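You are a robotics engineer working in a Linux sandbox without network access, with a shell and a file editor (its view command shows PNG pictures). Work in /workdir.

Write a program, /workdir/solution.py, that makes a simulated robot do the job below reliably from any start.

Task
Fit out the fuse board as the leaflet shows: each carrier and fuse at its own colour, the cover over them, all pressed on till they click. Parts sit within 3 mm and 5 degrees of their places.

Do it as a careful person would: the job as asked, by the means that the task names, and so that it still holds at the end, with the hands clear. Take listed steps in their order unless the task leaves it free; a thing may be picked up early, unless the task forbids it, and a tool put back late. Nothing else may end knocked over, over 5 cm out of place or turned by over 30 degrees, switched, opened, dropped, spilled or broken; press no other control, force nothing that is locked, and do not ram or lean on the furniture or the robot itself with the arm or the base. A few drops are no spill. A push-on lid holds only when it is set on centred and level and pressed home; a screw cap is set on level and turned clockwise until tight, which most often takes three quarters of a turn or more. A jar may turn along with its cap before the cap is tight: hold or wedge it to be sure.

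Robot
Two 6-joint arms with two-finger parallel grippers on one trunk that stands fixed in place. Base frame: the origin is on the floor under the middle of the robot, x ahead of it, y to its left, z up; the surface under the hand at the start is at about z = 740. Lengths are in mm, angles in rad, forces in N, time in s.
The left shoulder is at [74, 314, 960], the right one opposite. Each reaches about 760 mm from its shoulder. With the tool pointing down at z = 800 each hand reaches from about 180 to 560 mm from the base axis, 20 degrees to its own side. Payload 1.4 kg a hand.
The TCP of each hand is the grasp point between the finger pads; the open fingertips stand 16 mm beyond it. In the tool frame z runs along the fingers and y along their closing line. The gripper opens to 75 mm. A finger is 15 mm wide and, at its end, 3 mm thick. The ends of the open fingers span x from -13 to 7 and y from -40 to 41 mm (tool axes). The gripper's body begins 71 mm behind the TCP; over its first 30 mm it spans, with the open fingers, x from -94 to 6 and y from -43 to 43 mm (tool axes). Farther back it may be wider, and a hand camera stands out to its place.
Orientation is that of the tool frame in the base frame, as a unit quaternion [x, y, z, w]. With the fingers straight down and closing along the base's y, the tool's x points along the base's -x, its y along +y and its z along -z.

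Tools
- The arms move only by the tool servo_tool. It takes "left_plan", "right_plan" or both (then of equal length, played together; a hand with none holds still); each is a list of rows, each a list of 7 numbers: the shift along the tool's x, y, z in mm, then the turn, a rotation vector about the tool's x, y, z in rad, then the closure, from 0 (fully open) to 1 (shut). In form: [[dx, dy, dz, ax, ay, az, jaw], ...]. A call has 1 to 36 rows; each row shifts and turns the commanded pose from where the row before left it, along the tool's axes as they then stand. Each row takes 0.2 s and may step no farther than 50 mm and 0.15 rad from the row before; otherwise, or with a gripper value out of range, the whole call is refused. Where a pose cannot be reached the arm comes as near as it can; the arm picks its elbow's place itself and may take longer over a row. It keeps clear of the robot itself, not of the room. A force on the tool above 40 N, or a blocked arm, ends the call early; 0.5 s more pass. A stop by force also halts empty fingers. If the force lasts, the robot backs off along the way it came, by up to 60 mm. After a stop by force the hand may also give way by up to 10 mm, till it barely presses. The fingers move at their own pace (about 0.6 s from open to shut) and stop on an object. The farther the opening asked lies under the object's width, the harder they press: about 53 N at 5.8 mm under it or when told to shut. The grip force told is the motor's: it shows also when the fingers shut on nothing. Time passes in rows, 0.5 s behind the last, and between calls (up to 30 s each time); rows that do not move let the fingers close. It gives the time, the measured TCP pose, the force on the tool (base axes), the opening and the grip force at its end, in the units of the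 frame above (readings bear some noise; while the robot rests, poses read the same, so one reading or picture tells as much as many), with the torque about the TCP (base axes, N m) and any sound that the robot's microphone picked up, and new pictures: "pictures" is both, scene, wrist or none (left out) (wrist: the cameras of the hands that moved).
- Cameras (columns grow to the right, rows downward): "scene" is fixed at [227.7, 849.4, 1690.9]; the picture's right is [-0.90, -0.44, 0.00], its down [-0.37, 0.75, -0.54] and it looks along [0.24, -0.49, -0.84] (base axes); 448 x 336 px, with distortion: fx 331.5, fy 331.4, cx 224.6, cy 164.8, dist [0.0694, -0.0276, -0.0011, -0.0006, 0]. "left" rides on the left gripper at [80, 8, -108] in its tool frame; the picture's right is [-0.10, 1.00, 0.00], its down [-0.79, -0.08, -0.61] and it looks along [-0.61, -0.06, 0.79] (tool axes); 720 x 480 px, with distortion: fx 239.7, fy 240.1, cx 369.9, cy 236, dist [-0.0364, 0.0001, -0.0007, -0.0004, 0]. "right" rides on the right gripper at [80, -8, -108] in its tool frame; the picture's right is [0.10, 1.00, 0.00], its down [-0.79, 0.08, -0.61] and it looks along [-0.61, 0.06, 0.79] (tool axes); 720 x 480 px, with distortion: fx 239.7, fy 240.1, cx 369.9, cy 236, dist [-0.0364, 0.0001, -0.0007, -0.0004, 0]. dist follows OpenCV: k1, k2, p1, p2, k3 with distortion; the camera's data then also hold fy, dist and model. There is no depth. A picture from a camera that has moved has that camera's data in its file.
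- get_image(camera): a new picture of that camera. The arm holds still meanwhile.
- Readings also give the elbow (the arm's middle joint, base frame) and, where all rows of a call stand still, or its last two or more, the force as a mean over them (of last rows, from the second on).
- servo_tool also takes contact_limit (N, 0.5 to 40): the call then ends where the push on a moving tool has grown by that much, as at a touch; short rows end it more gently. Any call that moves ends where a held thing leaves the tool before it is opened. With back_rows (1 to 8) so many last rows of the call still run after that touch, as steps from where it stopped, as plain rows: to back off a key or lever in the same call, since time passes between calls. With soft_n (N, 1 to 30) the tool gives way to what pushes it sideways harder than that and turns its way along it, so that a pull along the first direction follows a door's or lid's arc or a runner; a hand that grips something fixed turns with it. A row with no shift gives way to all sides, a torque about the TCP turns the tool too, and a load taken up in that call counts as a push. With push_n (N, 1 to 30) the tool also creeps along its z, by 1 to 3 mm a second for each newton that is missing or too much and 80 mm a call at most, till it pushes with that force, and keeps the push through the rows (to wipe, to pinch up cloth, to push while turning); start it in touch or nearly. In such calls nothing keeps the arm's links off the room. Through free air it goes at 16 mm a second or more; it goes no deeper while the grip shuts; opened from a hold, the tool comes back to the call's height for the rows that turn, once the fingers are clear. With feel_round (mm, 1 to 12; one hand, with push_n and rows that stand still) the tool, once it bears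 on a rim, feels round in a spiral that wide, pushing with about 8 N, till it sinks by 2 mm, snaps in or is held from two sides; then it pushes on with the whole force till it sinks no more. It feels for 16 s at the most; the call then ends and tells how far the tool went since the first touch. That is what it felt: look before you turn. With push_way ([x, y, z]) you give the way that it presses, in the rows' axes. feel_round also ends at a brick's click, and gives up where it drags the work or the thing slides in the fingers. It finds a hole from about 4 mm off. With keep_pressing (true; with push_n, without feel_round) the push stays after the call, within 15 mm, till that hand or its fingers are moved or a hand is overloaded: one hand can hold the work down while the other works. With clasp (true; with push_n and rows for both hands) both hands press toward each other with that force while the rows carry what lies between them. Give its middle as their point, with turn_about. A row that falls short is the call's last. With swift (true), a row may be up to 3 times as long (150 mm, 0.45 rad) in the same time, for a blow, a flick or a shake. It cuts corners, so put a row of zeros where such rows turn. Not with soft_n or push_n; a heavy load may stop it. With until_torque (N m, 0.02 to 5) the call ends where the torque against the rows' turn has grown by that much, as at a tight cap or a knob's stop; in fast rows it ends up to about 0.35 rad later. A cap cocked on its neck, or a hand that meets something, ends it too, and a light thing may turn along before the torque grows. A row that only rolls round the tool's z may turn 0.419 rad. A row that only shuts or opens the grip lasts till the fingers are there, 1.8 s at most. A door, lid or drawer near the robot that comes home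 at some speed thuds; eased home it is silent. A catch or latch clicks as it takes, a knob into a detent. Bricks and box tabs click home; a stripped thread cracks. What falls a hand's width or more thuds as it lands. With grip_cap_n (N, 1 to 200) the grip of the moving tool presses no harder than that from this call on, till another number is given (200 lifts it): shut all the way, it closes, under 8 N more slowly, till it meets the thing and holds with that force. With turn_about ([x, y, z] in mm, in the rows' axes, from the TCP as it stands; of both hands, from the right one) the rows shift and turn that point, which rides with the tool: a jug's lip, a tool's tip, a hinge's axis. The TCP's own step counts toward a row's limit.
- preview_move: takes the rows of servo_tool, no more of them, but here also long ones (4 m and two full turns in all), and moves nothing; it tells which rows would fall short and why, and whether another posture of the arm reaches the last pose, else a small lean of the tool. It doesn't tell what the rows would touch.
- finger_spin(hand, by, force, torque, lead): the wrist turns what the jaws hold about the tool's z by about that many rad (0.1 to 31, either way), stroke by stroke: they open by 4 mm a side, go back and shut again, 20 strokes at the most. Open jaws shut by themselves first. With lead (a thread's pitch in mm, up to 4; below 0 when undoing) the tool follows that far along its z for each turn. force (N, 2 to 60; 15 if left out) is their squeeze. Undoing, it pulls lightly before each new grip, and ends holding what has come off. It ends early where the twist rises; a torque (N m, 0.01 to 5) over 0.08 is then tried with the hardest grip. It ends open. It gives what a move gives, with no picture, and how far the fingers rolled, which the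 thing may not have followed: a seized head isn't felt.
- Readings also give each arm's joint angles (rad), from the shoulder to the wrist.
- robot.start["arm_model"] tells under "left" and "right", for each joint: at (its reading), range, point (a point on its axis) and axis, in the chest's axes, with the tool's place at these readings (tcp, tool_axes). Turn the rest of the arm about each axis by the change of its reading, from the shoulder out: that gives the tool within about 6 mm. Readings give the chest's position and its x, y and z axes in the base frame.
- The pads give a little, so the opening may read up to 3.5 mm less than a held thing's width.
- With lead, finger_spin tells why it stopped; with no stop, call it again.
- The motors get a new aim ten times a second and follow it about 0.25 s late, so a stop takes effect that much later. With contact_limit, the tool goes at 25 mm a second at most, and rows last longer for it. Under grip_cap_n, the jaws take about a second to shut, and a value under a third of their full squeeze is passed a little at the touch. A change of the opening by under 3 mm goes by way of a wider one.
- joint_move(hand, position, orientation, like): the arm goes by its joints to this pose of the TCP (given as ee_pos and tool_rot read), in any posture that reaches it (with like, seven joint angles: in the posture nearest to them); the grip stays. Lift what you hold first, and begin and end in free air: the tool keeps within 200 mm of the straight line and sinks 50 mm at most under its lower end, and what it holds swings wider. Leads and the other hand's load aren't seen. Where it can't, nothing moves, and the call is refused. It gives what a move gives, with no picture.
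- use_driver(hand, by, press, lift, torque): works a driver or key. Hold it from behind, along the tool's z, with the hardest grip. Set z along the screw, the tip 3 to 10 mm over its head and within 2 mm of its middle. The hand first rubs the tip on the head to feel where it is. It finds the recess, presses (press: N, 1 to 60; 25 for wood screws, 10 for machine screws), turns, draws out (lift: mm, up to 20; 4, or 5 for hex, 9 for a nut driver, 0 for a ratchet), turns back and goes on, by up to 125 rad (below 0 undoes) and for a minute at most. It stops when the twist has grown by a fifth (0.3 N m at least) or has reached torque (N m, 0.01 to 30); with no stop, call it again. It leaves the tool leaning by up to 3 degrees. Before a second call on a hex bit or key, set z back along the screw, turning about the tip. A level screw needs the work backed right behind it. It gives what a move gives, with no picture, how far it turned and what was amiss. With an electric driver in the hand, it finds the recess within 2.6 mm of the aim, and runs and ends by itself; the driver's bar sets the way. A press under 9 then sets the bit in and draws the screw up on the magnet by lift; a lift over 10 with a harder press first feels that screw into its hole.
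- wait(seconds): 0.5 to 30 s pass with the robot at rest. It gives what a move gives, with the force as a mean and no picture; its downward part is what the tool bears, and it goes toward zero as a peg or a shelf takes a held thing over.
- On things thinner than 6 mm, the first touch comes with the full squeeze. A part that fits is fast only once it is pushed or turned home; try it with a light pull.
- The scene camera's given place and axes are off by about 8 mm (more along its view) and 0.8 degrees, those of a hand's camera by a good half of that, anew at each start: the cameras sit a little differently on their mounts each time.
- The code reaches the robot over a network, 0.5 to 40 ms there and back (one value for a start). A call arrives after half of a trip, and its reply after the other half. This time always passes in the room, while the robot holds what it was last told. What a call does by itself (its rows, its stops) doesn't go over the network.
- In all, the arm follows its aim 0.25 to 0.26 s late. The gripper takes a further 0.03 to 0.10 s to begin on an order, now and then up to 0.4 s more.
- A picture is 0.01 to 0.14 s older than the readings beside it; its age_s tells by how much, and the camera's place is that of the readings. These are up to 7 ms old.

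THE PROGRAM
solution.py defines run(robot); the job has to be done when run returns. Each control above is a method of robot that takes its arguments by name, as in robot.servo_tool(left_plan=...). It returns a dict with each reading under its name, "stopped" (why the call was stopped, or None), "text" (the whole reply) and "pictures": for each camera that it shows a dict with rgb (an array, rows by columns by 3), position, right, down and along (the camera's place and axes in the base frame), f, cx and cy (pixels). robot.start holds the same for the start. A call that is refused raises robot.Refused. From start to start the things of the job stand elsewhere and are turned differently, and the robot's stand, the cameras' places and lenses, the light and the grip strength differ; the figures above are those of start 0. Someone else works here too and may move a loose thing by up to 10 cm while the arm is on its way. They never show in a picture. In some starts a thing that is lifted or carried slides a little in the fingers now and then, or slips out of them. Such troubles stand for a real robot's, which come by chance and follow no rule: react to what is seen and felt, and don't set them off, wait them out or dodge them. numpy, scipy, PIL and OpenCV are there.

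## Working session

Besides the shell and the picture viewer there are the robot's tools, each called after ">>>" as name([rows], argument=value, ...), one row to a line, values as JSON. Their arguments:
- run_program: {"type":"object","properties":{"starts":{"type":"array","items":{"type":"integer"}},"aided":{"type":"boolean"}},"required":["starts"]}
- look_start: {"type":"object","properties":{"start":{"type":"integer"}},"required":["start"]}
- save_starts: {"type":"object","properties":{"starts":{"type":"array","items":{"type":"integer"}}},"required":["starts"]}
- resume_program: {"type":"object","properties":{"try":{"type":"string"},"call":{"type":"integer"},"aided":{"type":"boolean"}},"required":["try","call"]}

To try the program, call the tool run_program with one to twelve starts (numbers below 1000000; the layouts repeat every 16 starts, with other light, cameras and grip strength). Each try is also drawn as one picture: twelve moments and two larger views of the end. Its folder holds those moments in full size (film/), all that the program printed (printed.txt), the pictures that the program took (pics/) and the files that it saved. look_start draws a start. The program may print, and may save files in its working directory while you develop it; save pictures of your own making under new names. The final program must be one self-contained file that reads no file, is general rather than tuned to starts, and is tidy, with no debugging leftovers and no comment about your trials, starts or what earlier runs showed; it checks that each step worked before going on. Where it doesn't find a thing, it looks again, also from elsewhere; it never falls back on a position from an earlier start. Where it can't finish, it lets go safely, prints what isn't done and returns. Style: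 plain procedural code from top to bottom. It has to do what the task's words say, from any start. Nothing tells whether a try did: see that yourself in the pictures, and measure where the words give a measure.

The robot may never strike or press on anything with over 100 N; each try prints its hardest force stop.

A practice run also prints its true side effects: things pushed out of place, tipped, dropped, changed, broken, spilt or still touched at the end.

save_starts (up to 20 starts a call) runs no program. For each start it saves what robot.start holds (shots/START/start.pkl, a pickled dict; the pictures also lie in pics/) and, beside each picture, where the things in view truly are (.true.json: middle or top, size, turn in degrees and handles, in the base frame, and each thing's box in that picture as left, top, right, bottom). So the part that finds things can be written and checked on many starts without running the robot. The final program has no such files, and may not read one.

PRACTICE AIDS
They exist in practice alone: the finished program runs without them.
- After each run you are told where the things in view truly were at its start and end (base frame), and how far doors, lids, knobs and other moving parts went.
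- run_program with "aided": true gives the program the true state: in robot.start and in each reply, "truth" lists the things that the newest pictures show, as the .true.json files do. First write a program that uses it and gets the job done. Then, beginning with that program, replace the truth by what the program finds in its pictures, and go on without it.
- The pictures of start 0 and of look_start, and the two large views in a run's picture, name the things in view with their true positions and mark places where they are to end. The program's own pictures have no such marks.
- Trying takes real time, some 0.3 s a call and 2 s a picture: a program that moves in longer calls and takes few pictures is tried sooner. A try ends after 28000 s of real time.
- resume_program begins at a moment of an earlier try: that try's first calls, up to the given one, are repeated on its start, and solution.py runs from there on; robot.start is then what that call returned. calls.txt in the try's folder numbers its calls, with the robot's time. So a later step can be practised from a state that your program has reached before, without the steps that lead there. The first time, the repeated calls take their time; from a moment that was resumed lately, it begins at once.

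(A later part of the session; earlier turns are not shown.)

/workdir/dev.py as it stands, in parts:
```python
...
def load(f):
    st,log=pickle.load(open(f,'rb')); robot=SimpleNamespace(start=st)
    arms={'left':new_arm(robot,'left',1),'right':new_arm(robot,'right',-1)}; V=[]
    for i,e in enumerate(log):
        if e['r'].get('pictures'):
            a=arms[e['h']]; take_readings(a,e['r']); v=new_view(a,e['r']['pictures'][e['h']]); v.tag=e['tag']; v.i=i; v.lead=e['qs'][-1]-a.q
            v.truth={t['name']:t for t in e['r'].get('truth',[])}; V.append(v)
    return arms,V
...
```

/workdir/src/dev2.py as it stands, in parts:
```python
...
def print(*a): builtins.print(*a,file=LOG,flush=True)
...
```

View /workdir/v/a.png

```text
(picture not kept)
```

```bash
cd /workdir && cat > t51.py <<'E'
from dev import *
import re
R=[]
for d in glob.glob('runs/036*')+glob.glob('runs/035*'):
    V=pickle.load(open(d+'/views.pkl','rb'))
    for l in open(d+'/dev.txt'):
        if 'nudge' in l:
            c=int(l.split('/')[0]); a=[np.array(x.split(),float) for x in re.findall(r'\[([^]]*)\]',l)]
            v=[v for v in V if v.call>=c]
            if v: R.append((v[0].q[2],*(a[1]-a[0])))
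R=np.array(R)
for lo,hi in zip([0,.45,.55,.65,.75,.85,.95,1.1,1.4],[.45,.55,.65,.75,.85,.95,1.1,1.4,3]):
    k=(R[:,0]>lo)&(R[:,0]<=hi)
    if k.any(): print(lo,hi,k.sum(),np.sqrt((R[k,1:]**2).mean(0)).round(1))
E
python3 t51.py; cat t38.py; cat t32.py | head -30
```

```text
0 0.45 17 [ 1.  25.6 38.2 23.   2.1  2.2]
0.45 0.55 1 [0.6 0.3 0.  2.7 2.1 0.1]
0.55 0.65 23 [ 1.6 11.1 22.3 13.8  7.9  2.6]
0.65 0.75 5 [ 0.8 12.9 19.4 10.3  1.3  1. ]
0.75 0.85 12 [1.1 1.4 3.5 3.8 2.7 2.4]
0.85 0.95 8 [0.9 2.2 7.6 5.7 2.7 1.1]
0.95 1.1 34 [1.1 1.5 3.2 4.7 2.7 1.4]
1.1 1.4 44 [1.1 3.9 1.1 3.9 2.3 1.3]
1.4 3 128 [1.1 2.2 0.5 5.9 4.5 1.3]
from dev import *
import time
W=pickle.load(open('worlds.pkl','rb'))
for k,w in W.items():
    o=[]; t=time.time()
    for p in w.parts:
        s=''
        for n in range(4):
            try: st=plan_step(w,p)
            except Trouble: s+='X'; break
            H=st.hold; v=as_vector(st.variant if st.variant[0,0]>0 else st.variant@HALF_TURNS[1])[3:]
            s+='%s%.0f%s%s(%.1f)'%(st.arm.name[0].upper(),np.degrees(np.arcsin(-H[2,0])),'e' if st.width>40 else '','~' if length(v)>.01 else '',st.cost)
            if st.seat is not None: break
            p.pose=st.spot
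        p.pose=w.board@p.seat; o.append(s)
    print(k,' '.join(o),round(time.time()-t))
from dev import *
import time
W={}
for f in LOGS:
    w,V,U=scene(f); t=time.time(); tr={n:(T,v.truth[n]['tilt']) for v in V[::-1] for n,T in v.true.items()}; o=[]
    for h,n in zip(w.holders,('fuse holder','carrier holder')): o.append('%.0f'%length(h.pose[:2,3]-tr[n][0][:2,3]))
    for p in w.parts:
        search_part(w,p,U); T,tilt=tr[tname(p)]; sc=sorted([(x.score,length(x.pose[:2,3]-T[:2,3])) for x in search_part.fits])[::-1]
        wrong=max([s for s,d in sc if d>25],default=0)
        if p.pose is None: o.append('NONE%s'%np.round(sc[:1],2)); continue
        dy=(np.degrees(np.arctan2(*p.pose[1::-1,0])-np.arctan2(*T[1::-1,1-(p.kind=='cover')]))+90)%180-90
        o.append('[%.0f %.0f %.0f %.0f s%.0f/%.0f]'%(length(p.pose[:2,3]-T[:2,3]),p.pose[2,3]-T[2,3]+13*(p.kind=='cover'),dy,np.degrees(np.arccos(p.pose[2,2]))-tilt,sc[0][0]*100,wrong*100))
    print(f[14:16],' '.join(o),round(time.time()-t)); W[int(f.split('start')[1].split('/')[0])]=w
pickle.dump(W,open('worlds.pkl','wb'))
```

```bash
cd /workdir && ls && wc -l p/*.py && cat p/01*.py p/02*.py p/03*.py p/04*.py
```

```text
V.pkl
V2.pkl
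boards.pkl
boards2.pkl
build.py
cal
dev.py
dev.txt
e1.py
ed.py
fing.pkl
layouts.pkl
lm.py
mont.py
p
pics
runs
shots
show.sh
solution.py
src
start0
t1.py
t10.py
t11.py
t12.py
t13.py
t14.py
t15.py
t2.py
t20.py
t21.py
t22.py
t23.py
t24.py
t25.py
t26.py
t27.py
t28.py
t29.py
t3.py
t30.py
t31.py
t32.py
t33.py
t34.py
t35.py
t36.py
t37.py
t38.py
t39.py
t4.py
t40.py
t41.py
t42.py
t43.py
t44.py
t45.py
t46.py
t47.py
t48.py
t49.py
t5.py
t50.py
t51.py
t6.py
t7.py
t8.py
t9.py
v
worlds.pkl
   26 p/01_head.py
   82 p/02_geom.py
   93 p/03_kin.py
  109 p/04_move.py
  169 p/05_cam.py
  112 p/06_board.py
  169 p/07_parts.py
  136 p/08_scene.py
  121 p/09_plan.py
  154 p/10_look.py
  258 p/11_act.py
   55 p/12_run.py
 1484 total
"""Fit out the fuse board: four carriers, then four fuses, then the cover.

Lengths are in mm and angles in rad. Poses are 4 x 4 matrices in a frame that is the robot's base
frame raised to the table top. The readings of the arms are a few degrees off, so both arms are
first calibrated on the board; every grasp and every insertion is then guided by the hand cameras.
"""
import itertools
from types import SimpleNamespace

import cv2
import numpy as np
from scipy.linalg import block_diag
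from scipy.optimize import least_squares
from scipy.spatial import ConvexHull
from scipy.spatial.transform import Rotation

X, Y, Z = np.eye(3)
CORNERS = np.array(list(itertools.product((-1.0, 1.0), repeat=3)))
TABLE_HEIGHT = 740.0
COLOURS = ("green", "yellow", "red", "blue")


class Trouble(Exception):
    """A step did not work out."""


# ---------------------------------------------------------------- poses

def pose(shift=(0, 0, 0), turn=(0, 0, 0)):
    """Pose from a shift and a rotation vector; both may be stacked."""
    shift, turn = np.broadcast_arrays(np.asarray(shift, float), np.asarray(turn, float))
    T = np.zeros(shift.shape[:-1] + (4, 4))
    T[..., :3, :3] = Rotation.from_rotvec(turn.reshape(-1, 3).copy()).as_matrix().reshape(T[..., :3, :3].shape)
    T[..., :3, 3] = shift
    T[..., 3, 3] = 1
    return T


def as_vector(T):
    """Shift and rotation vector of a pose."""
    turn = Rotation.from_matrix(T[..., :3, :3].reshape(-1, 3, 3)).as_rotvec()
    return np.concatenate([T[..., :3, 3], turn.reshape(T.shape[:-2] + (3,))], -1)


def inverse(T):
    U = T.copy()
    U[..., :3, :3] = np.swapaxes(T[..., :3, :3], -1, -2)
    U[..., :3, 3:] = -U[..., :3, :3] @ T[..., :3, 3:]
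    return U


def apply(T, points):
    """Rows of points carried by a pose, or by each of a stack of poses."""
    return np.asarray(points, float) @ np.swapaxes(T[..., :3, :3], -1, -2) + T[..., None, :3, 3]


def between(A, B, share):
    """The poses at the given shares of the straight way from A to B."""
    step = np.multiply.outer(share, as_vector(inverse(A) @ B))
    return A @ pose(step[..., :3], step[..., 3:])


def raised(T, height):
    return pose(np.multiply.outer(height, Z)) @ T


def levelled(T, height):
    return pose([*T[:2, 3], height], Z * np.arctan2(T[1, 0], T[0, 0]))


def length(vectors):
    return np.linalg.norm(vectors, axis=-1)


def unit(vectors):
    return vectors / np.maximum(length(vectors), 1e-9)[..., None]


def grid(xs, ys, height, spacing):
    x, y = np.meshgrid(np.arange(*xs, spacing), np.arange(*ys, spacing))
    return np.stack([x, y, np.full(x.shape, height)], -1).astype(float)


def box(T, low, high):
    """A box, given by two corners in the frame T, as (pose of its middle, half sizes)."""
    return T @ pose(np.add(low, high) / 2), np.subtract(high, low) / 2


def distance(points, boxes):
    """Distance of points from the nearest box; negative inside."""
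    nearest = np.full(points.shape[:-1], 1e3)
    for T, half in boxes:
        beyond = abs((points - T[:3, 3]) @ T[:3, :3]) - half
        nearest = np.minimum(nearest, length(np.maximum(beyond, 0)) + np.minimum(beyond.max(-1), 0))
    return nearest


def behind(points, eye, boxes):
    """Which points the boxes hide from the eye."""
    hidden = np.zeros(len(points), bool)
    for T, half in boxes:
        start = apply(inverse(T), points)
        way = apply(inverse(T), [eye]) - start + 1e-9
        near, far = np.sort([(-half - start) / way, (half - start) / way], axis=0)
        hidden |= (far.min(1) > np.maximum(near.max(1), 0)) & (near.max(1) < 1)
    return hidden


# ---------------------------------------------------------------- arm model

SHOULDER = np.array([60.0, 300.0, 0.0])          # of the left arm, from the chest
LINKS = np.array([(0, 0, 0), (20, 0, 0), (0, 0, 264), (-60, 0, 245), (0, 0, 73.9), (0, 0, 0), (44, 0, 166.4)])
AXES = np.array([Z, Y, Y, Y, X, Z])
LOWEST = np.array([-1.5, -0.9, 0.27, -1.5, -1.5, -2.02])
HIGHEST = np.array([1.5, 2.02, 2.9, 1.5, 1.5, 2.02])
DROOP = np.array([0, 2, 1.5, 10, 0, 0]) * 1e-5     # unread give of the joints, rad per mm of lever


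def forward(q):
    """Tool pose relative to the shoulder."""
    T = np.eye(4)
    for i in range(6):
        T = T @ pose(LINKS[i], np.multiply.outer(q[..., i], AXES[i]))
    return T @ pose(LINKS[6])


def backward(T):
    """Elbow-up joints for tool poses relative to the shoulder; NaN beyond the arm's length."""
    wrist = T[..., :3, 3] - T[..., :3, :3] @ LINKS[6]
    swing = np.arctan2(wrist[..., 1], wrist[..., 0])
    outward = np.cos(swing) * T[..., 0, 2] + np.sin(swing) * T[..., 1, 2]
    across = np.cos(swing)[..., None] * T[..., 1, :3] - np.sin(swing)[..., None] * T[..., 0, :3]
    pitch = np.arctan2(outward, T[..., 2, 2]) % (2 * np.pi)
    out = length(wrist[..., :2]) - LINKS[1, 0] - LINKS[4, 2] * np.sin(pitch)
    up = wrist[..., 2] - LINKS[4, 2] * np.cos(pitch)
    upper, fore = length(LINKS[2:4])
    with np.errstate(invalid="ignore"):
        bend = np.arccos((out ** 2 + up ** 2 - upper ** 2 - fore ** 2) / (2 * upper * fore))
    shoulder = np.arctan2(out, up) - np.arctan2(fore * np.sin(bend), upper + fore * np.cos(bend))
    elbow = bend - np.arctan2(LINKS[3, 0], LINKS[3, 2])
    return np.stack([swing, shoulder, elbow, pitch - shoulder - elbow, -np.arcsin(np.clip(across[..., 2], -1, 1)),
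                     np.arctan2(across[..., 0], across[..., 1])], -1)


def levers(q):
    """How far out the weight lies that each joint bears."""
    out = np.sin(np.cumsum(q[..., 1:4], -1) - [0, 0.24, 0]) * [528, 252, 110]
    return out @ np.tril(np.ones((3, 3))) @ np.eye(6)[1:4]


def tool_at(arm, q):
    """Where the tool truly is at these joint readings."""
    return arm.base @ forward(q + arm.zero + DROOP * levers(q))


def joints_for(arm, T):
    """The joint readings at which the tool truly is at T."""
    q = backward(inverse(arm.base) @ T) - arm.zero
    return q - DROOP * levers(q)


def slack(q):
    """How far the joints are from their nearest stop; negative where out of reach."""
    return np.nan_to_num(np.minimum(q - LOWEST, HIGHEST - q).min(-1), nan=-1.0)


def jacobian(arm, q, point):
    """Shift of a point that rides with the tool, and turn of the tool, for each joint."""
    T, columns = arm.base, []
    for link, axis, angle in zip(LINKS, AXES, q + arm.zero):
        T = T @ pose(link, axis * angle)
        columns.append(np.r_[np.cross(T[:3, :3] @ axis, point - T[:3, 3]), T[:3, :3] @ axis])
    return np.array(columns).T


def read_pose(arm):
    turn = Rotation.from_quat(arm.reply[arm.name + "_tool_rot"]).as_rotvec()
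    return pose(arm.reply[arm.name + "_ee_pos"] - arm.shoulder, turn)


def take_readings(arm, reply):
    """Store a reply; the coarse joint readings are refined with the finer TCP reading."""
    arm.reply, arm.gap = reply, reply[arm.name + "_finger_gap"]
    arm.clicks += any(sound in str(reply.get("heard")) for sound in ("snap", "click"))
    j = reply[arm.name + "_joint angles"]
    q = np.array([j[0], j[1], j[3], j[4], j[5] - np.pi / 2, j[6]]) * [-arm.side, 1, 1, 1, -arm.side, -arm.side]
    places = forward(q + np.vstack([np.zeros(6), np.eye(6) * 1e-4]))[:, :3, 3]
    rates = (places[1:] - places[0]) / 1e-4
    arm.q = q + rates @ np.linalg.solve(rates.T @ rates + 1e3 * np.eye(3), read_pose(arm)[:3, 3] - places[0])


def new_arm(robot, name, side):
    arm = SimpleNamespace(robot=robot, name=name, side=side, zero=np.zeros(6), mount=None, jaw=0.0, clicks=0,
                          balance=np.ones(3, np.float32), load=None, adrift=False)
    arm.shoulder = np.round(robot.start["chest position"]) + SHOULDER * [1, side, 1]
    arm.base = pose(arm.shoulder - TABLE_HEIGHT * Z)
    take_readings(arm, robot.start)
    arm.command, arm.aim, arm.stickiness = read_pose(arm), arm.q, np.zeros((2, 6))
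    return arm



# ---------------------------------------------------------------- driving the soft joints

FRICTION = np.array([9, 4, 4, 12, 14, 14]) * 1e-3         # lead of the command at which an unloaded joint slips
FRICTION_RISE = np.array([0, 4.1, 4, 9, 0, 0]) * 1e-5     # and what each mm of lever adds to it
SAG = np.array([0, -5, -3, 0, 0, 0]) * 1e-3               # lead that makes up for uncompensated weight
STIFFNESS = np.array([80, 80, 80, 10, 10, 10]) * 1e3      # N mm / rad


def regain_command(arm):
    """After the robot has changed the commanded pose by itself, set that to the pose which it reads."""
    position, orientation, like = (list(arm.reply[arm.name + key]) for key in ("_ee_pos", "_tool_rot", "_joint angles"))
    try:
        reply = arm.robot.joint_move(hand=arm.name, position=position, orientation=orientation, like=like)
        arm.command, arm.aim, arm.adrift = read_pose(arm), arm.q, False
        take_readings(arm, reply)
    except arm.robot.Refused:
        arm.adrift = True
    if arm.adrift: dbg('ADRIFT')  #D


def play(arm, commands, gap=None, picture=False):
    """Lead the command through these joint values, a row each. False if the robot stopped early."""
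    if gap is not None:
        arm.jaw = float(np.clip(1 - gap / 75, 0, 1))
    rows = []
    for T in forward(np.array(commands) + SAG):
        parts = 2
        while parts > 1:
            step = as_vector(inverse(arm.command) @ T)
            parts = np.ceil(max(length(step[:3]) / 49, length(step[3:]) / 0.147, 1))
            row = np.r_[np.round(step[:3] / parts, 1), np.round(step[3:] / parts, 3), arm.jaw]
            arm.command = arm.command @ pose(row[:3], row[3:6])
            rows.append(row.tolist())
    arm.aim = commands[-1]
    while rows:
        plan, rows = rows[:36], rows[36:]
        reply = arm.robot.servo_tool(**{arm.name + "_plan": plan}, pictures="wrist" if picture and not rows else "none")
        take_readings(arm, reply)
        if reply["stopped"]:
            arm.command, arm.aim = read_pose(arm), arm.q
            return False
        arm.adrift |= "out of reach" in reply["text"]
        if "out of reach" in reply["text"]: note('short',arm)  #D
    if arm.adrift and not picture:
        regain_command(arm)
    return True


def lead(arm, q, step):
    """How far the command has to be ahead of each joint for it to move this way."""
    return np.sign(step) * (FRICTION + FRICTION_RISE * abs(levers(q)) + np.where(step > 0, *arm.stickiness))


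def follow(arm, path, **options):
    """Move along joint values, with the command ahead by just the friction."""
    steps = np.diff(np.vstack([arm.q, path]), axis=0)
    leads = lead(arm, path, steps) * np.clip(abs(steps) * len(path) / 0.004, 0, 1)
    ahead = path + leads
    return play(arm, [arm.q + 0.8 * leads[0], *ahead, ahead[-1], path[-1] + 0.5 * leads[-1]], **options)


def glide(arm, T, pace=8.0, **options):
    """Move the tool straight to T at so many mm a row."""
    now = tool_at(arm, arm.q)
    step = as_vector(inverse(now) @ T)
    count = int(max(length(step[:3]), length(step[3:]) * 200) / pace) + 2
    path = joints_for(arm, between(now, T, np.arange(1, count + 1) / count))
    if slack(path[-1]) < -0.02:
        raise Trouble("a pose is out of reach")
    return follow(arm, path[slack(path) >= -0.02], **options)


def nudge(arm, step, **options):
    """A short pulse beyond the friction: steps finer than those of a joint that sticks and slips."""
    before = arm.q
    pulse = before + lead(arm, before, step) + 1.2 * step
    play(arm, [pulse, pulse, before + step], **options)
    dbg('      nudge',step*1000,(arm.q-before)*1000,lead(arm,before,step)*1000)  #D
    missing = np.clip((step - (arm.q - before)) * np.sign(step), -0.003, 0.003)
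    arm.stickiness = np.clip(arm.stickiness + 0.5 * missing * [step > 0, step < 0], -0.008, 0.008)


def settle(arm, T, point, tolerance, span=30, height=0.15, rounds=6):
    """Nudge until a point of the tool is within tolerance of where it is at T, with little twist."""
    for _ in range(rounds):
        now = tool_at(arm, arm.q)
        place = apply(now, [point])[0]
        rates = jacobian(arm, arm.q, place)
        weights = np.diag([1, 1, height, span / 2, span / 2, span])
        weights[:2, 2] = -rates[:2, 1] / rates[2, 1]
        miss, rates = weights @ np.r_[apply(T, [point])[0] - place, as_vector(T @ inverse(now))[3:]], weights @ rates
        if length(miss) < tolerance:
            return True
        choices = []
        for used in itertools.product((0, 1), repeat=6):
            step = np.linalg.lstsq(rates * used, miss, rcond=None)[0] * used
            scatter = (np.array([1.5, 2.5, 2.5, 1.2, 1.2, 1.5]) / 1000 + 0.15 * abs(step)) * used
            choices.append((np.square(miss - rates @ step).sum() + np.square(rates * scatter).sum(), step))
        nudge(arm, min(choices[1:], key=lambda choice: choice[0])[1])
    return False


def push(arm, point, force, rows=4, **options):
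    """Build up a force at a point of the tool by asking each joint for its share of the torque."""
    torque = force @ jacobian(arm, arm.q, apply(tool_at(arm, arm.q), [point])[0])[:3]
    aim = arm.q + torque / STIFFNESS + lead(arm, arm.q, torque) * [0, 1, 0, 0, 0, 0]
    return play(arm, np.linspace(arm.aim, aim, rows + 1)[1:], **options)
```

```bash
cd /workdir && cat p/05*.py p/06*.py p/07*.py
```

```text
# ---------------------------------------------------------------- pictures

# Outline of the finger on the +y side as the hand camera sees it, with y counted from its pad.
FINGER_OUTLINE = np.array([(-58, 0, -60), (-42, 0, -35), (-19.3, 0, 0), (-5.3, 0, 16), (5.4, 0, 16), (5.4, 1.5, 16),
                           (7.2, 6.2, -13), (7.6, 23, -54), (7.6, 23, -64)])
PALM_OUTLINE = np.array([(9, -62, -62), (9, 62, -62), (-10, 42, -125), (-10, -42, -125)])


def new_view(arm, picture):
    """A hand camera's picture with the state of the arm and the camera's calibrated pose."""
    if arm.mount is None:
        turn = Rotation.from_matrix(np.c_[picture["right"], picture["down"], picture["along"]]).as_rotvec()
        arm.mount = inverse(forward(arm.q)) @ pose(picture["position"] - arm.shoulder, turn)
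    return SimpleNamespace(rgb=picture["rgb"] * arm.balance, focal=np.array([picture["f"], picture["fy"]]),
                           centre=np.array([picture["cx"], picture["cy"]]), lens=np.array(picture["dist"], float),
                           arm=arm, q=arm.q, gap=arm.gap, camera=tool_at(arm, arm.q) @ arm.mount, clear=None)


def project(view, points):
    """Pixels of points; those outside the lens's field land far off the picture."""
    local = (np.asarray(points, float) - view.camera[:3, 3]) @ view.camera[:3, :3]
    depth = np.maximum(local[..., 2], length(local[..., :2]) / 2.8 + 1e-6)
    x, y = local[..., 0] / depth, local[..., 1] / depth
    k1, k2, p1, p2, k3 = view.lens
    r = x * x + y * y
    gain = 1 + r * (k1 + r * (k2 + r * k3))
    return view.centre + view.focal * np.stack([x * gain + 2 * p1 * x * y + p2 * (r + 2 * x * x),
                                                y * gain + 2 * p2 * x * y + p1 * (r + 2 * y * y)], -1)


def rays(view, pixels):
    ideal = (np.reshape(pixels, (-1, 1, 2)) - view.centre) / view.focal
    flat = cv2.undistortPointsIter(ideal, np.eye(3), view.lens, None, None, (3, 20, 1e-6))[:, 0]
    return unit(np.c_[flat, np.ones(len(flat))] @ view.camera[:3, :3].T)


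def on_level(view, pixels, height):
    """Where the rays of these pixels come down to a height."""
    eye, ways = view.camera[:3, 3], rays(view, pixels)
    return eye + ways * ((height - eye[2]) / np.minimum(ways[:, 2:], -1e-3))


def sample(image, pixels):
    """Values of an image between its pixels; zero outside it."""
    flat = np.float32(pixels).reshape(-1, 2)
    rows = np.resize(flat, (len(flat) // 256 + 1, 256, 2))
    values = cv2.remap(np.asarray(image, np.float32), rows, None, cv2.INTER_LINEAR)
    return values.reshape((-1,) + image.shape[2:])[:len(flat)].reshape(np.shape(pixels)[:-1] + image.shape[2:])


def finger_outlines(gap):
    return [(FINGER_OUTLINE + Y * gap / 2) * [1, side, 1] for side in (-1, 1)]


def clear_mask(view):
    """The pixels that show neither the gripper nor the picture's rim."""
    if view.clear is None:
        view.clear = np.zeros(view.rgb.shape[:2], np.uint8)
        view.clear[4:-4, 4:-4] = 1
        for outline in finger_outlines(view.gap) + [PALM_OUTLINE]:
            pixels = [np.int32(np.round(project(view, apply(view.camera @ inverse(view.arm.mount), outline))))]
            cv2.polylines(cv2.fillPoly(view.clear, pixels, 0), pixels, True, 0, 5)
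    return view.clear


def in_sight(view, points, boxes=()):
    return (sample(clear_mask(view), project(view, points)) > 0.99) & ~behind(points, view.camera[:3, 3], boxes)


def along_lines(starts, ends, spacing, margin):
    """Points along straight edges, a margin short of their ends, and the edges' directions."""
    points, ways = [], []
    for start, end in zip(np.asarray(starts, float), np.asarray(ends, float)):
        span, way = length(end - start), unit(end - start)
        steps = np.linspace(margin, span - margin, int(span / spacing) + 2)
        points.append(start + steps[:, None] * way)
        ways.append(np.tile(way, (len(steps), 1)))
    return np.vstack(points), np.vstack(ways)


def any_edge(profiles):
    return length(np.gradient(profiles, axis=1))


def find_edges(view, points, ways, reach, strength):
    """Search across projected edges: the normals, the offset of the best edge and its strength."""
    pixels = project(view, points)
    normals = unit(project(view, points + ways) - pixels)[:, ::-1] * [1, -1]
    steps = np.arange(-reach - 1, reach + 1.01, 0.5)
    profiles = sample(view.rgb, pixels[:, None] + steps[:, None] * normals[:, None])
    response = strength(cv2.GaussianBlur(profiles, (5, 1), 1.0))
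    best = (response * (1 - 0.5 * (steps / reach) ** 2))[:, 2:-2].argmax(1) + 2
    before, peak, after = (response[np.arange(len(best)), best + i] for i in (-1, 0, 1))
    fine = 0.5 * (before - after) / np.minimum(before - 2 * peak + after, -1e-6)
    return normals, steps[best] + 0.5 * np.clip(fine, -1, 1), peak * (abs(fine) < 1)


def doubt(shift, turn):
    """Covariance of a pose from its spread along and about its own axes."""
    return np.diag(np.r_[np.ones(3) * shift, np.ones(3) * turn] ** 2)


def fit_edges(view, prior, spread, outline, reaches, strength=any_edge, faintest=3.0, bleed=0.01):
    """Fit a pose, from a prior and its covariance, so that the outline lies on the picture's edges.

    outline(T) gives edge points and their directions in the thing's frame; the whole outline may
    seem wider or narrower by about bleed pixels. The result holds the pose, its covariance, and the
    number and share of the points that lie on an edge.
    """
    T, stiffness = prior, np.linalg.inv(block_diag(spread, bleed ** 2))
    for reach in reaches:
        local, ways = outline(T)
        if len(local) < 6:
            return SimpleNamespace(pose=prior, spread=spread, hits=0, share=0.0)
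        points = apply(T, local)
        normals, offsets, peaks = find_edges(view, points, ways @ T[:3, :3].T, reach, strength)
        moved = project(view, points[:, None] + T[:3, :3].T * 0.01) - project(view, points)[:, None]
        slopes = (moved * normals[:, None]).sum(2) * 100
        rates = np.c_[slopes, np.cross(local, slopes), np.ones(len(local))]
        step, away = np.zeros(7), np.r_[as_vector(inverse(prior) @ T), 0]
        for scale in np.array([1, 0.6, 0.4, 0.25, 0.2, 0.2]) * reach:
            weights = (peaks > faintest) / (1 + ((offsets - rates @ step) / scale) ** 2) / (1.3 + scale ** 2)
            information = (rates.T * weights) @ rates + stiffness
            step = np.linalg.solve(information, (rates.T * weights) @ offsets - stiffness @ away)
        T = T @ pose(step[:3], step[3:6])
    hits = ((peaks > faintest) & (abs(offsets - rates @ step) < np.maximum(0.7, 0.65 * length(slopes)))).sum()
    return SimpleNamespace(pose=T, spread=np.linalg.inv(information)[:6, :6], hits=hits, share=hits / len(local))


def calibrate_camera(arm, views):
    """Find how the camera sits on the hand from the open, dark fingers, and make the table look grey."""
    shadow = SimpleNamespace(**vars(views[0]))
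    brightest = np.max([view.rgb.max(2) / np.median(view.rgb.max(2)) for view in views], 0)
    shadow.rgb, shadow.camera = np.dstack([np.minimum(brightest, 1.05) * 200] * 3), arm.mount
    left, right = finger_outlines(shadow.gap)
    edges = along_lines([*left[2:], *right[1:-1]], [*left[1:-1], *right[2:]], 5, 0.5)
    fit = fit_edges(shadow, np.eye(4), doubt(5, 0.006), lambda T: edges, (40, 25, 12, 6, 3, 2),
                    lambda profiles: np.gradient(profiles[..., 0], axis=1))
    arm.mount = arm.finger_mount = inverse(fit.pose) @ arm.mount if fit.share > 0.4 else arm.mount
    table, shown = grid((300, 620), (-300, 700), 0, 20).reshape(-1, 3), []
    for view in views:
        view.camera = tool_at(arm, view.q) @ arm.mount
        shown.extend(sample(view.rgb, project(view, table))[in_sight(view, table)])
    arm.balance = np.float32(TABLE_GREY / np.percentile(shown, 60, axis=0))
    for view in views:
        view.rgb *= arm.balance


# ---------------------------------------------------------------- colours

TABLE_GREY = 170.0
# Hue and its tolerance in degrees, and the least saturation, once the table has been made grey.
TINTS = {"green": (130, 35, 0.3), "yellow": (52, 10, 0.42), "red": (358, 13, 0.45), "blue": (222, 20, 0.44),
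         "brown": (24, 12, 0.43), "brass": (36, 11, 0.5), "wood": (20, 22, 0.12)}


def has_tint(rgb, colour):
    hue, tolerance, least = TINTS[colour]
    h, s, v = cv2.split(cv2.cvtColor(rgb / TABLE_GREY, cv2.COLOR_RGB2HSV))
    return (abs((h - hue + 180) % 360 - 180) < tolerance) & (s > least) & (s * v > least / 4)


def patches(view, colour):
    """Middles and areas of the patches of one colour."""
    mask = cv2.morphologyEx(has_tint(view.rgb, colour) * clear_mask(view), cv2.MORPH_CLOSE, np.ones((5, 5)))
    _, _, stats, middles = cv2.connectedComponentsWithStats(mask)
    big = 1 + np.flatnonzero(stats[1:, cv2.CC_STAT_AREA] >= 6)
    return middles[big], stats[big, cv2.CC_STAT_AREA]

# ---------------------------------------------------------------- the board

# The board's frame lies on the table under the middle of the four blocks, x from green to blue.
BLOCK_X = np.array([-81.0, -27.0, 27.0, 81.0])
BLOCK_TOP, PLATE_TOP, LABEL_Y = 36.7, 18.7, -58.25
MARKS = np.array([(x, 0, BLOCK_TOP) for x in BLOCK_X] + [(x, LABEL_Y, PLATE_TOP) for x in BLOCK_X])
SQUARE = np.array([(-1, -1, 0), (1, -1, 0), (1, 1, 0), (-1, 1, 0)])


def rectangle(middle, half_x, half_y, spacing, facing=None):
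    """Point, direction and both face normals along the rim of a solid's top or bottom face, or of a print."""
    corners = middle + SQUARE * [half_x, half_y, 0]
    return [(point, way, *((Z, -Z) if facing is None else (facing, np.cross(way, Z))))
            for point, way in zip(*along_lines(corners, np.roll(corners, -1, 0), spacing, 3))]


BOARD_EDGES = np.vstack([rectangle(mark, 17.1, 38.1, 8, Z) for mark in MARKS[:4]]
                        + [rectangle((x, 0, PLATE_TOP), 16.9, 37.9, 8, -Z) for x in BLOCK_X]
                        + [[(corner * [16.9, 37.9, 0] + (x, 0, z), Z, corner * X, corner * Y)
                            for x in BLOCK_X for z in (23, 27, 31) for corner in SQUARE]]
                        + [rectangle(mark, 12.8, 6.8, 8) for mark in MARKS[:4]]
                        + [rectangle(mark, 23.15, 10.65, 8) for mark in MARKS[4:]]
                        + [rectangle((0, -9.5, PLATE_TOP), 124.3, 65, 10, Z), rectangle((0, -9.5, 1.2), 124.3, 65, 20, -Z)])


def board_boxes(T):
    return ([box(T, (x - 18, -39, 0), (x + 18, 39, BLOCK_TOP - 0.2)) for x in BLOCK_X]
            + [box(T, (-125, -75, 0), (125, 56, PLATE_TOP - 0.2))])


def fit_board(view, T, spread, reaches, boxes=()):
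    """Edge fit of the board; None unless most of what should be seen of it is seen."""
    def outline(T):
        points, ways, *normals = BOARD_EDGES.swapaxes(0, 1)
        faces_seen = (((inverse(T) @ view.camera)[:3, 3] - points) * normals).sum(2) > 0
        just_outside = apply(T, points + sum(normals) * [1.4, 1.4, 0])
        keep = (faces_seen.sum(0) == 1) & in_sight(view, just_outside, [*board_boxes(T), *boxes])
        return points[keep], ways[keep]

    fit = fit_edges(view, T, spread, outline, reaches, faintest=4.0)
    marks = apply(fit.pose, MARKS + [0, 0, 0.3] + np.outer(np.arange(8) // 4, [0, -8.5, 0]))
    right = [has_tint(sample(view.rgb, project(view, marks[i]) + CORNERS[None, ::2, :2]), COLOURS[i % 4]).any()
             for i in np.flatnonzero(in_sight(view, marks, [*board_boxes(fit.pose), *boxes]))]
    return fit if fit.hits > 45 and fit.share > 0.66 and 2 * sum(right) >= len(right) else None


def search_board(view, boxes=()):
    """Find the board anywhere in a picture by its rows of coloured stripes and labels."""
    middles = [patches(view, colour)[0] for colour in COLOURS]
    guesses = {}
    for first, second in itertools.combinations(range(8), 2):
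        if first // 4 != second // 4 or not (len(middles[first % 4]) and len(middles[second % 4])):
            continue
        for a, b in itertools.product(*(on_level(view, middles[i % 4], MARKS[i, 2]) for i in (first, second))):
            scale = length(b - a) / length(MARKS[second] - MARKS[first])
            if 0.65 < scale < 1.5:
                T = pose(a, Z * np.arctan2(*(b - a)[1::-1]))
                expected = project(view, apply(T, (MARKS - MARKS[first]) * scale))
                pairs = tuple((i, j) for i in range(8) for j, miss in enumerate(length(middles[i % 4] - expected[i]))
                              if miss < 0.3 * length(expected[1] - expected[2]))
                guesses[pairs] = T @ pose(-MARKS[first])
    fits = []
    for pairs in sorted(guesses, key=lambda pairs: -len(dict(pairs)))[:12]:
        if len(dict(pairs)) < 3 or any(fit.share > 0.8 for fit in fits):
            break
        marks, pixels = MARKS[[i for i, _ in pairs]], [middles[i % 4][j] for i, j in pairs]

        def shifted(x):
            return view.camera @ pose(x[:3] * 60, x[3:] * 0.08) @ inverse(view.camera) @ guesses[pairs]

        x = least_squares(lambda x: np.r_[(project(view, apply(shifted(x), marks)) - pixels).ravel(), x],
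                          np.zeros(6), loss="soft_l1", max_nfev=25).x
        fit = fit_board(view, shifted(x), doubt(25, 0.1), (6, 4, 3, 2, 2), boxes)
        if fit and fit.pose[2, 2] > 0.97 and abs(fit.pose[2, 3]) < 80:
            fits.append(fit)
    return max(fits, key=lambda fit: fit.hits, default=None)


def calibrate(world, views):
    """Fit both arms' base poses and joint zeros, and the board's pose, to sightings of the board."""
    spread = np.array([10, 4, 7, 0.006, 0.01, 0.008, 0.012, 0.02, 0.06, 0.03, 0.06, 0.003, 0.003, 0.003])
    sightings = []
    for arm in world.arms:
        own = [view for view in views if view.arm is arm]
        weights = []
        for view in own:
            T = inverse(view.board)
            lever = np.block([[T[:3, :3], np.cross(T[:3, 3], T[:3, :3].T).T], [np.zeros((3, 3)), T[:3, :3]]])
            play = lever * [0.7, 0.7, 0.7, 0.003, 0.003, 0.003]
            weights.append(np.linalg.inv(np.linalg.cholesky(view.spread + play @ play.T)))
        sightings.append((np.reshape([view.q for view in own], (-1, 6)),
                          np.reshape([view.board for view in own], (-1, 4, 4)), np.reshape(weights, (-1, 6, 6))))

    def misses(x):
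        world.board = pose([*x[:2] * 10, 0], Z * x[2] / 30)
        result = [x[3:]]
        for arm, errors, (q, seen, weights) in zip(world.arms, x[3:].reshape(2, -1) * spread, sightings):
            arm.base = pose(arm.shoulder - TABLE_HEIGHT * Z + errors[:3], errors[3:6] - 0.018 * Y)
            arm.zero, arm.mount = np.r_[0, errors[6:11]], pose(turn=errors[11:]) @ arm.finger_mount
            miss = as_vector(inverse(tool_at(arm, q) @ arm.mount @ seen) @ world.board) if len(q) else q
            result.append(np.einsum("nij,nj->ni", weights, miss).ravel())
        return np.concatenate(result)

    nearest = min(views, key=lambda view: length(view.board[:3, 3]))
    T = nearest.camera @ nearest.board
    x = np.r_[T[:2, 3] / 10, np.arctan2(T[1, 0], T[0, 0]) * 30, np.zeros(2 * len(spread))]
    for loss in ("soft_l1", "cauchy"):
        x = least_squares(misses, x, loss=loss, f_scale=3, max_nfev=30).x
    misses(x)
    world.misses = misses(x)  #D



# ---------------------------------------------------------------- the parts

def new_part(kind, colour, body, metal=(), rests=(), seat=(0, 0, 0)):
    """A part's frame lies in the middle of its body, x along it and z up as it is to be seated.

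    metal lists the corners of boxes that stand out from the body. Each rest is a way the part can
    lie on a level surface: its turn about x and about y, and the height of its middle.
    """
    hull = ConvexHull(body)
    bare_ends = (kind == "fuse") & (abs(hull.equations[:, 0]) > 0.9)
    return SimpleNamespace(kind=kind, colour=colour, name=kind if kind == "cover" else f"{colour} {kind}",
                           hull=hull, painted=~bare_ends, half=body.max(0), rests=rests,
                           metal=[box(np.eye(4), *np.sort(corners, 0)) for corners in metal],
                           seat=pose(seat, Z * np.pi / 2 * (kind != "cover")), pose=None, seated=False)


def rings(*profile):
    angles = np.arange(20) * np.pi / 10
    return np.array([(radius * np.cos(a), radius * np.sin(a), height) for radius, height in profile for a in angles])


def new_carrier(index):
    rounding = unit(CORNERS[1:] + 1) * 2.5
    body = (CORNERS[:, None] * ([31.5, 10.5, 4.5] + rounding)).reshape(-1, 3)
    pin = 16 + 3 * index
    one_end = np.array([[(17, -10, 7), (23, 10, 13)], [(17, 8, 11), (23, 11.5, 20)], [(17, -11.5, 11), (23, -8, 20)],
                        [(26.5, -5, 7), (28.5, 5, 19)], [(pin - 2, -2, -21), (pin + 2, 2, -7)]])
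    rests = [(0, 0, 21), (np.pi / 2, 0, 13), (0.87, 0, 14), (np.pi, 0, 20), (0, 0, 7), (0, 0.37, 6)]
    return new_part("carrier", COLOURS[index], body, [*one_end, *one_end * [-1, 1, 1]], rests,
                    (BLOCK_X[index], 0, BLOCK_TOP + 7))


def new_fuse(index):
    caps = [[(14.7 * side, -6.3, -6.3), (25.5 * side, 6.3, 6.3)] for side in (-1, 1)]
    return new_part("fuse", COLOURS[index], rings((6.5, -14.7), (6.5, 14.7))[:, ::-1], caps, [(0, 0, 7), (0, 0, 3)],
                    (BLOCK_X[index], 0, 64))


def new_cover():
    return new_part("cover", "brown", CORNERS * [102, 42, 30], [[(-12, -12, 30), (12, 12, 56)]], [(0, 0, 30)],
                    (0, 0, PLATE_TOP + 30))


KNOB = new_part("knob", "brown", rings((11.5, 30), (14, 42), (14, 53), (11, 56)))


def mark(part):
    """The middle of what is coloured on a part, in its frame."""
    return 44.0 * Z * (part.kind == "cover")


def part_boxes(part, T):
    return [(T, part.half)] + [(T @ middle, half) for middle, half in part.metal]


def part_outline(part, eye):
    """Points and directions round what the eye, given in the part's frame, sees of its body."""
    hull = part.hull
    seen = part.painted & (hull.equations @ np.r_[eye, 1] > 0)
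    face, corner = np.nonzero(seen[:, None] & ~seen[hull.neighbors])
    if not len(face):
        return np.zeros((2, 0, 3))
    start, end, inner = (hull.points[hull.simplices[face, (corner + i) % 3]] for i in (1, 2, 0))
    ways = unit(end - start) * np.sign((np.cross(end - start, inner - start) * (eye - start)).sum(1))[:, None]
    reached = np.r_[0, np.cumsum(length(end - start))]
    steps = np.linspace(0, reached[-1], 50 + int(reached[-1] / 6), endpoint=False)
    share, edge = np.modf(np.interp(steps, reached, range(len(reached))))
    edge = edge.astype(int)
    return start[edge] + share[:, None] * (end - start)[edge], ways[edge]


def fit_part(view, part, T, spread, reach):
    """Edge fit of a part that is at most so many mm from T."""
    def outline(T):
        eye = (inverse(T) @ view.camera)[:3, 3]
        points, ways = part_outline(part, eye)
        keep = in_sight(view, apply(T, points))
        if part.kind != "fuse":
            keep &= ~behind(points, eye, [(middle, half + 0.8) for middle, half in part.metal])
        return points[keep], ways[keep]

    def paint_begins(profiles):
        hue = np.cos(np.radians(TINTS[part.colour][0] - np.array([0, 120, 240])))
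        richness = 100 * (profiles @ hue) / (profiles.mean(2) + 40)
        painted = np.pad(has_tint(profiles, part.colour), ((0, 0), (5, 5)), "edge")
        return np.gradient(richness, axis=1) * cv2.blur(0.2 + (painted[:, 10:] & ~painted[:, :-10]), (5, 1))

    def faint_edge(profiles):
        change = np.gradient(profiles, axis=1)
        change = cv2.blur(change / np.sqrt(1 + length(change) / 2)[..., None], (1, 7))
        greening = cv2.blur(change @ [-1.0, 1.5, -0.5], (3, 1))
        return length(change) + 3 * greening * (part.kind == "cover")

    if part.kind == "cover":
        knob = fit_part(view, KNOB, T, spread, reach)
        if knob.share > 0.4:
            T, spread = knob.pose, knob.spread + doubt(0.7, 0)
    pixels = reach * view.focal[0] / length(T[:3, 3] - view.camera[:3, 3])
    reaches = np.round(np.geomspace(max(pixels, 3), 3, 4))
    if part.kind in ("cover", "holder"):
        return fit_edges(view, T, spread, outline, reaches, faint_edge, faintest=0.8, bleed=0.3)
    return fit_edges(view, T, spread, outline, reaches, paint_begins, bleed=1.0)


def likeness(view, part, poses):
    """For poses at about one place: how well the part's paint and brass overlap those in the picture."""
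    middle = apply(poses, part.hull.points).mean((0, 1))
    zoom = length(middle - view.camera[:3, 3]) / view.focal[0]
    corner = project(view, middle) - 60 / zoom
    window = corner + grid((0, 120), (0, 120), 0, 1)[..., :2] / zoom
    rgb, clear = sample(view.rgb, window), sample(clear_mask(view), window) > 0.99
    paint, brass = has_tint(rgb, part.colour), has_tint(rgb, "brass") & (part.kind == "carrier")
    paint, brass = (cv2.dilate(np.uint8(mask), cv2.getStructuringElement(1, (3, 3))) > 0 for mask in (paint, brass))
    solids = [part.hull.points] + [apply(middle, CORNERS * half) for middle, half in part.metal]
    centres = np.array([solid.mean(0) for solid in solids])
    roots = np.clip(centres, -part.half, part.half)
    corners = [np.int32((project(view, apply(poses, solid)) - corner) * zoom * 8) for solid in solids]
    scores = []
    for i, eye in enumerate((inverse(poses) @ view.camera)[:, :3, 3]):
        drawn = np.zeros((120, 120), np.uint8)
        for j in np.argsort(((centres - roots) * (eye - roots)).sum(1)):
            cv2.fillConvexPoly(drawn, cv2.convexHull(corners[j][i]), 2 * (part.kind == "carrier") if j else 1, 8, 3)
        near = cv2.dilate(drawn, np.ones((15, 15), np.uint8)) > 0
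        agreed = (drawn == 1) & paint | (drawn == 2) & brass
        scores.append((agreed & clear).sum() / (30 + (((drawn > 0) | near & (paint | brass)) & clear).sum()))
    return np.array(scores)


def view_doubt(view, place):
    """How far a place may seem to shift because the camera's pose is not known exactly."""
    return doubt(0.3 + 0.004 * length(place - view.camera[:3, 3]), 0.004)


def level_doubt(T, height):
    """Covariance of a thing that lies level but may be shifted and turned."""
    axes = np.kron(np.eye(2), T[:3, :3])
    return axes.T @ doubt((6, 6, height), (0.01, 0.01, 0.2)) @ axes


def guess_pose(part, pixel, views, solids):
    """The best pose of a part whose colour shows at a pixel of the last view, at rest on the table or a solid."""
    around = (on_level(views[-1], pixel, 25 + mark(part)[2]) + 15 * CORNERS) * [1, 1, 0] + 5 * Z
    grounds = set(np.max([(T[2, 3] + half[2]) * (distance(around, [(T, half)]) < 0)
                          for T, half in solids if half[2] < 20], 0))
    guesses, fits = [], []
    for ground, (roll, pitch, height) in itertools.product(grounds, part.rests):
        if ground + height < part.rests[1 if part.kind == "carrier" else 0][2]:
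            continue
        middle = on_level(views[-1], pixel, ground + height + mark(part)[2])[0] - mark(part)
        headings = np.arange(0, np.pi * (2 if roll % np.pi or pitch else 1), np.pi / 20)
        poses = pose(middle, np.outer(headings, Z)) @ pose(turn=(roll, pitch, 0))
        if part.kind != "cover":
            poses = pose(grid((-6, 7), (-6, 7), 0, 3).reshape(-1, 3)) @ poses[likeness(views[-1], part, poses).argmax()]
            poses = poses[[likeness(views[-1], part, poses).argmax()]]
        guesses += [(T, 0.06 * sum([bool(roll or pitch), roll > 2, ground > 0 and height > part.half[2]])) for T in poses]
    for T, oddness in guesses:
        fit, scores = SimpleNamespace(pose=T.copy(), spread=level_doubt(T, 1)), []
        for view in [views[-1], *views]:
            fit = fit_part(view, part, fit.pose, fit.spread + view_doubt(view, T[:3, 3]), 4 + 4 * (part.kind == "cover"))
            scores.append(fit.share)
        scores = [likeness(view, KNOB, fit.pose[None])[0] ** 0.5 * share if part.kind == "cover"
                  else likeness(view, part, fit.pose[None])[0] for view, share in zip(views, scores[1:])]
        fit.score = np.mean(scores) - oddness - 0.01 * abs(fit.pose[2, 3] - T[2, 3])
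        fit.pose[:3, 3] = on_level(views[-1], project(views[-1], fit.pose[:3, 3]), T[2, 3])[0]
        fit.score -= 0.2 * (distance(apply(fit.pose, CORNERS * part.half / 2), solids).min() < -1)
        fits.append(fit)
    return max(fits, key=lambda fit: fit.score)
```

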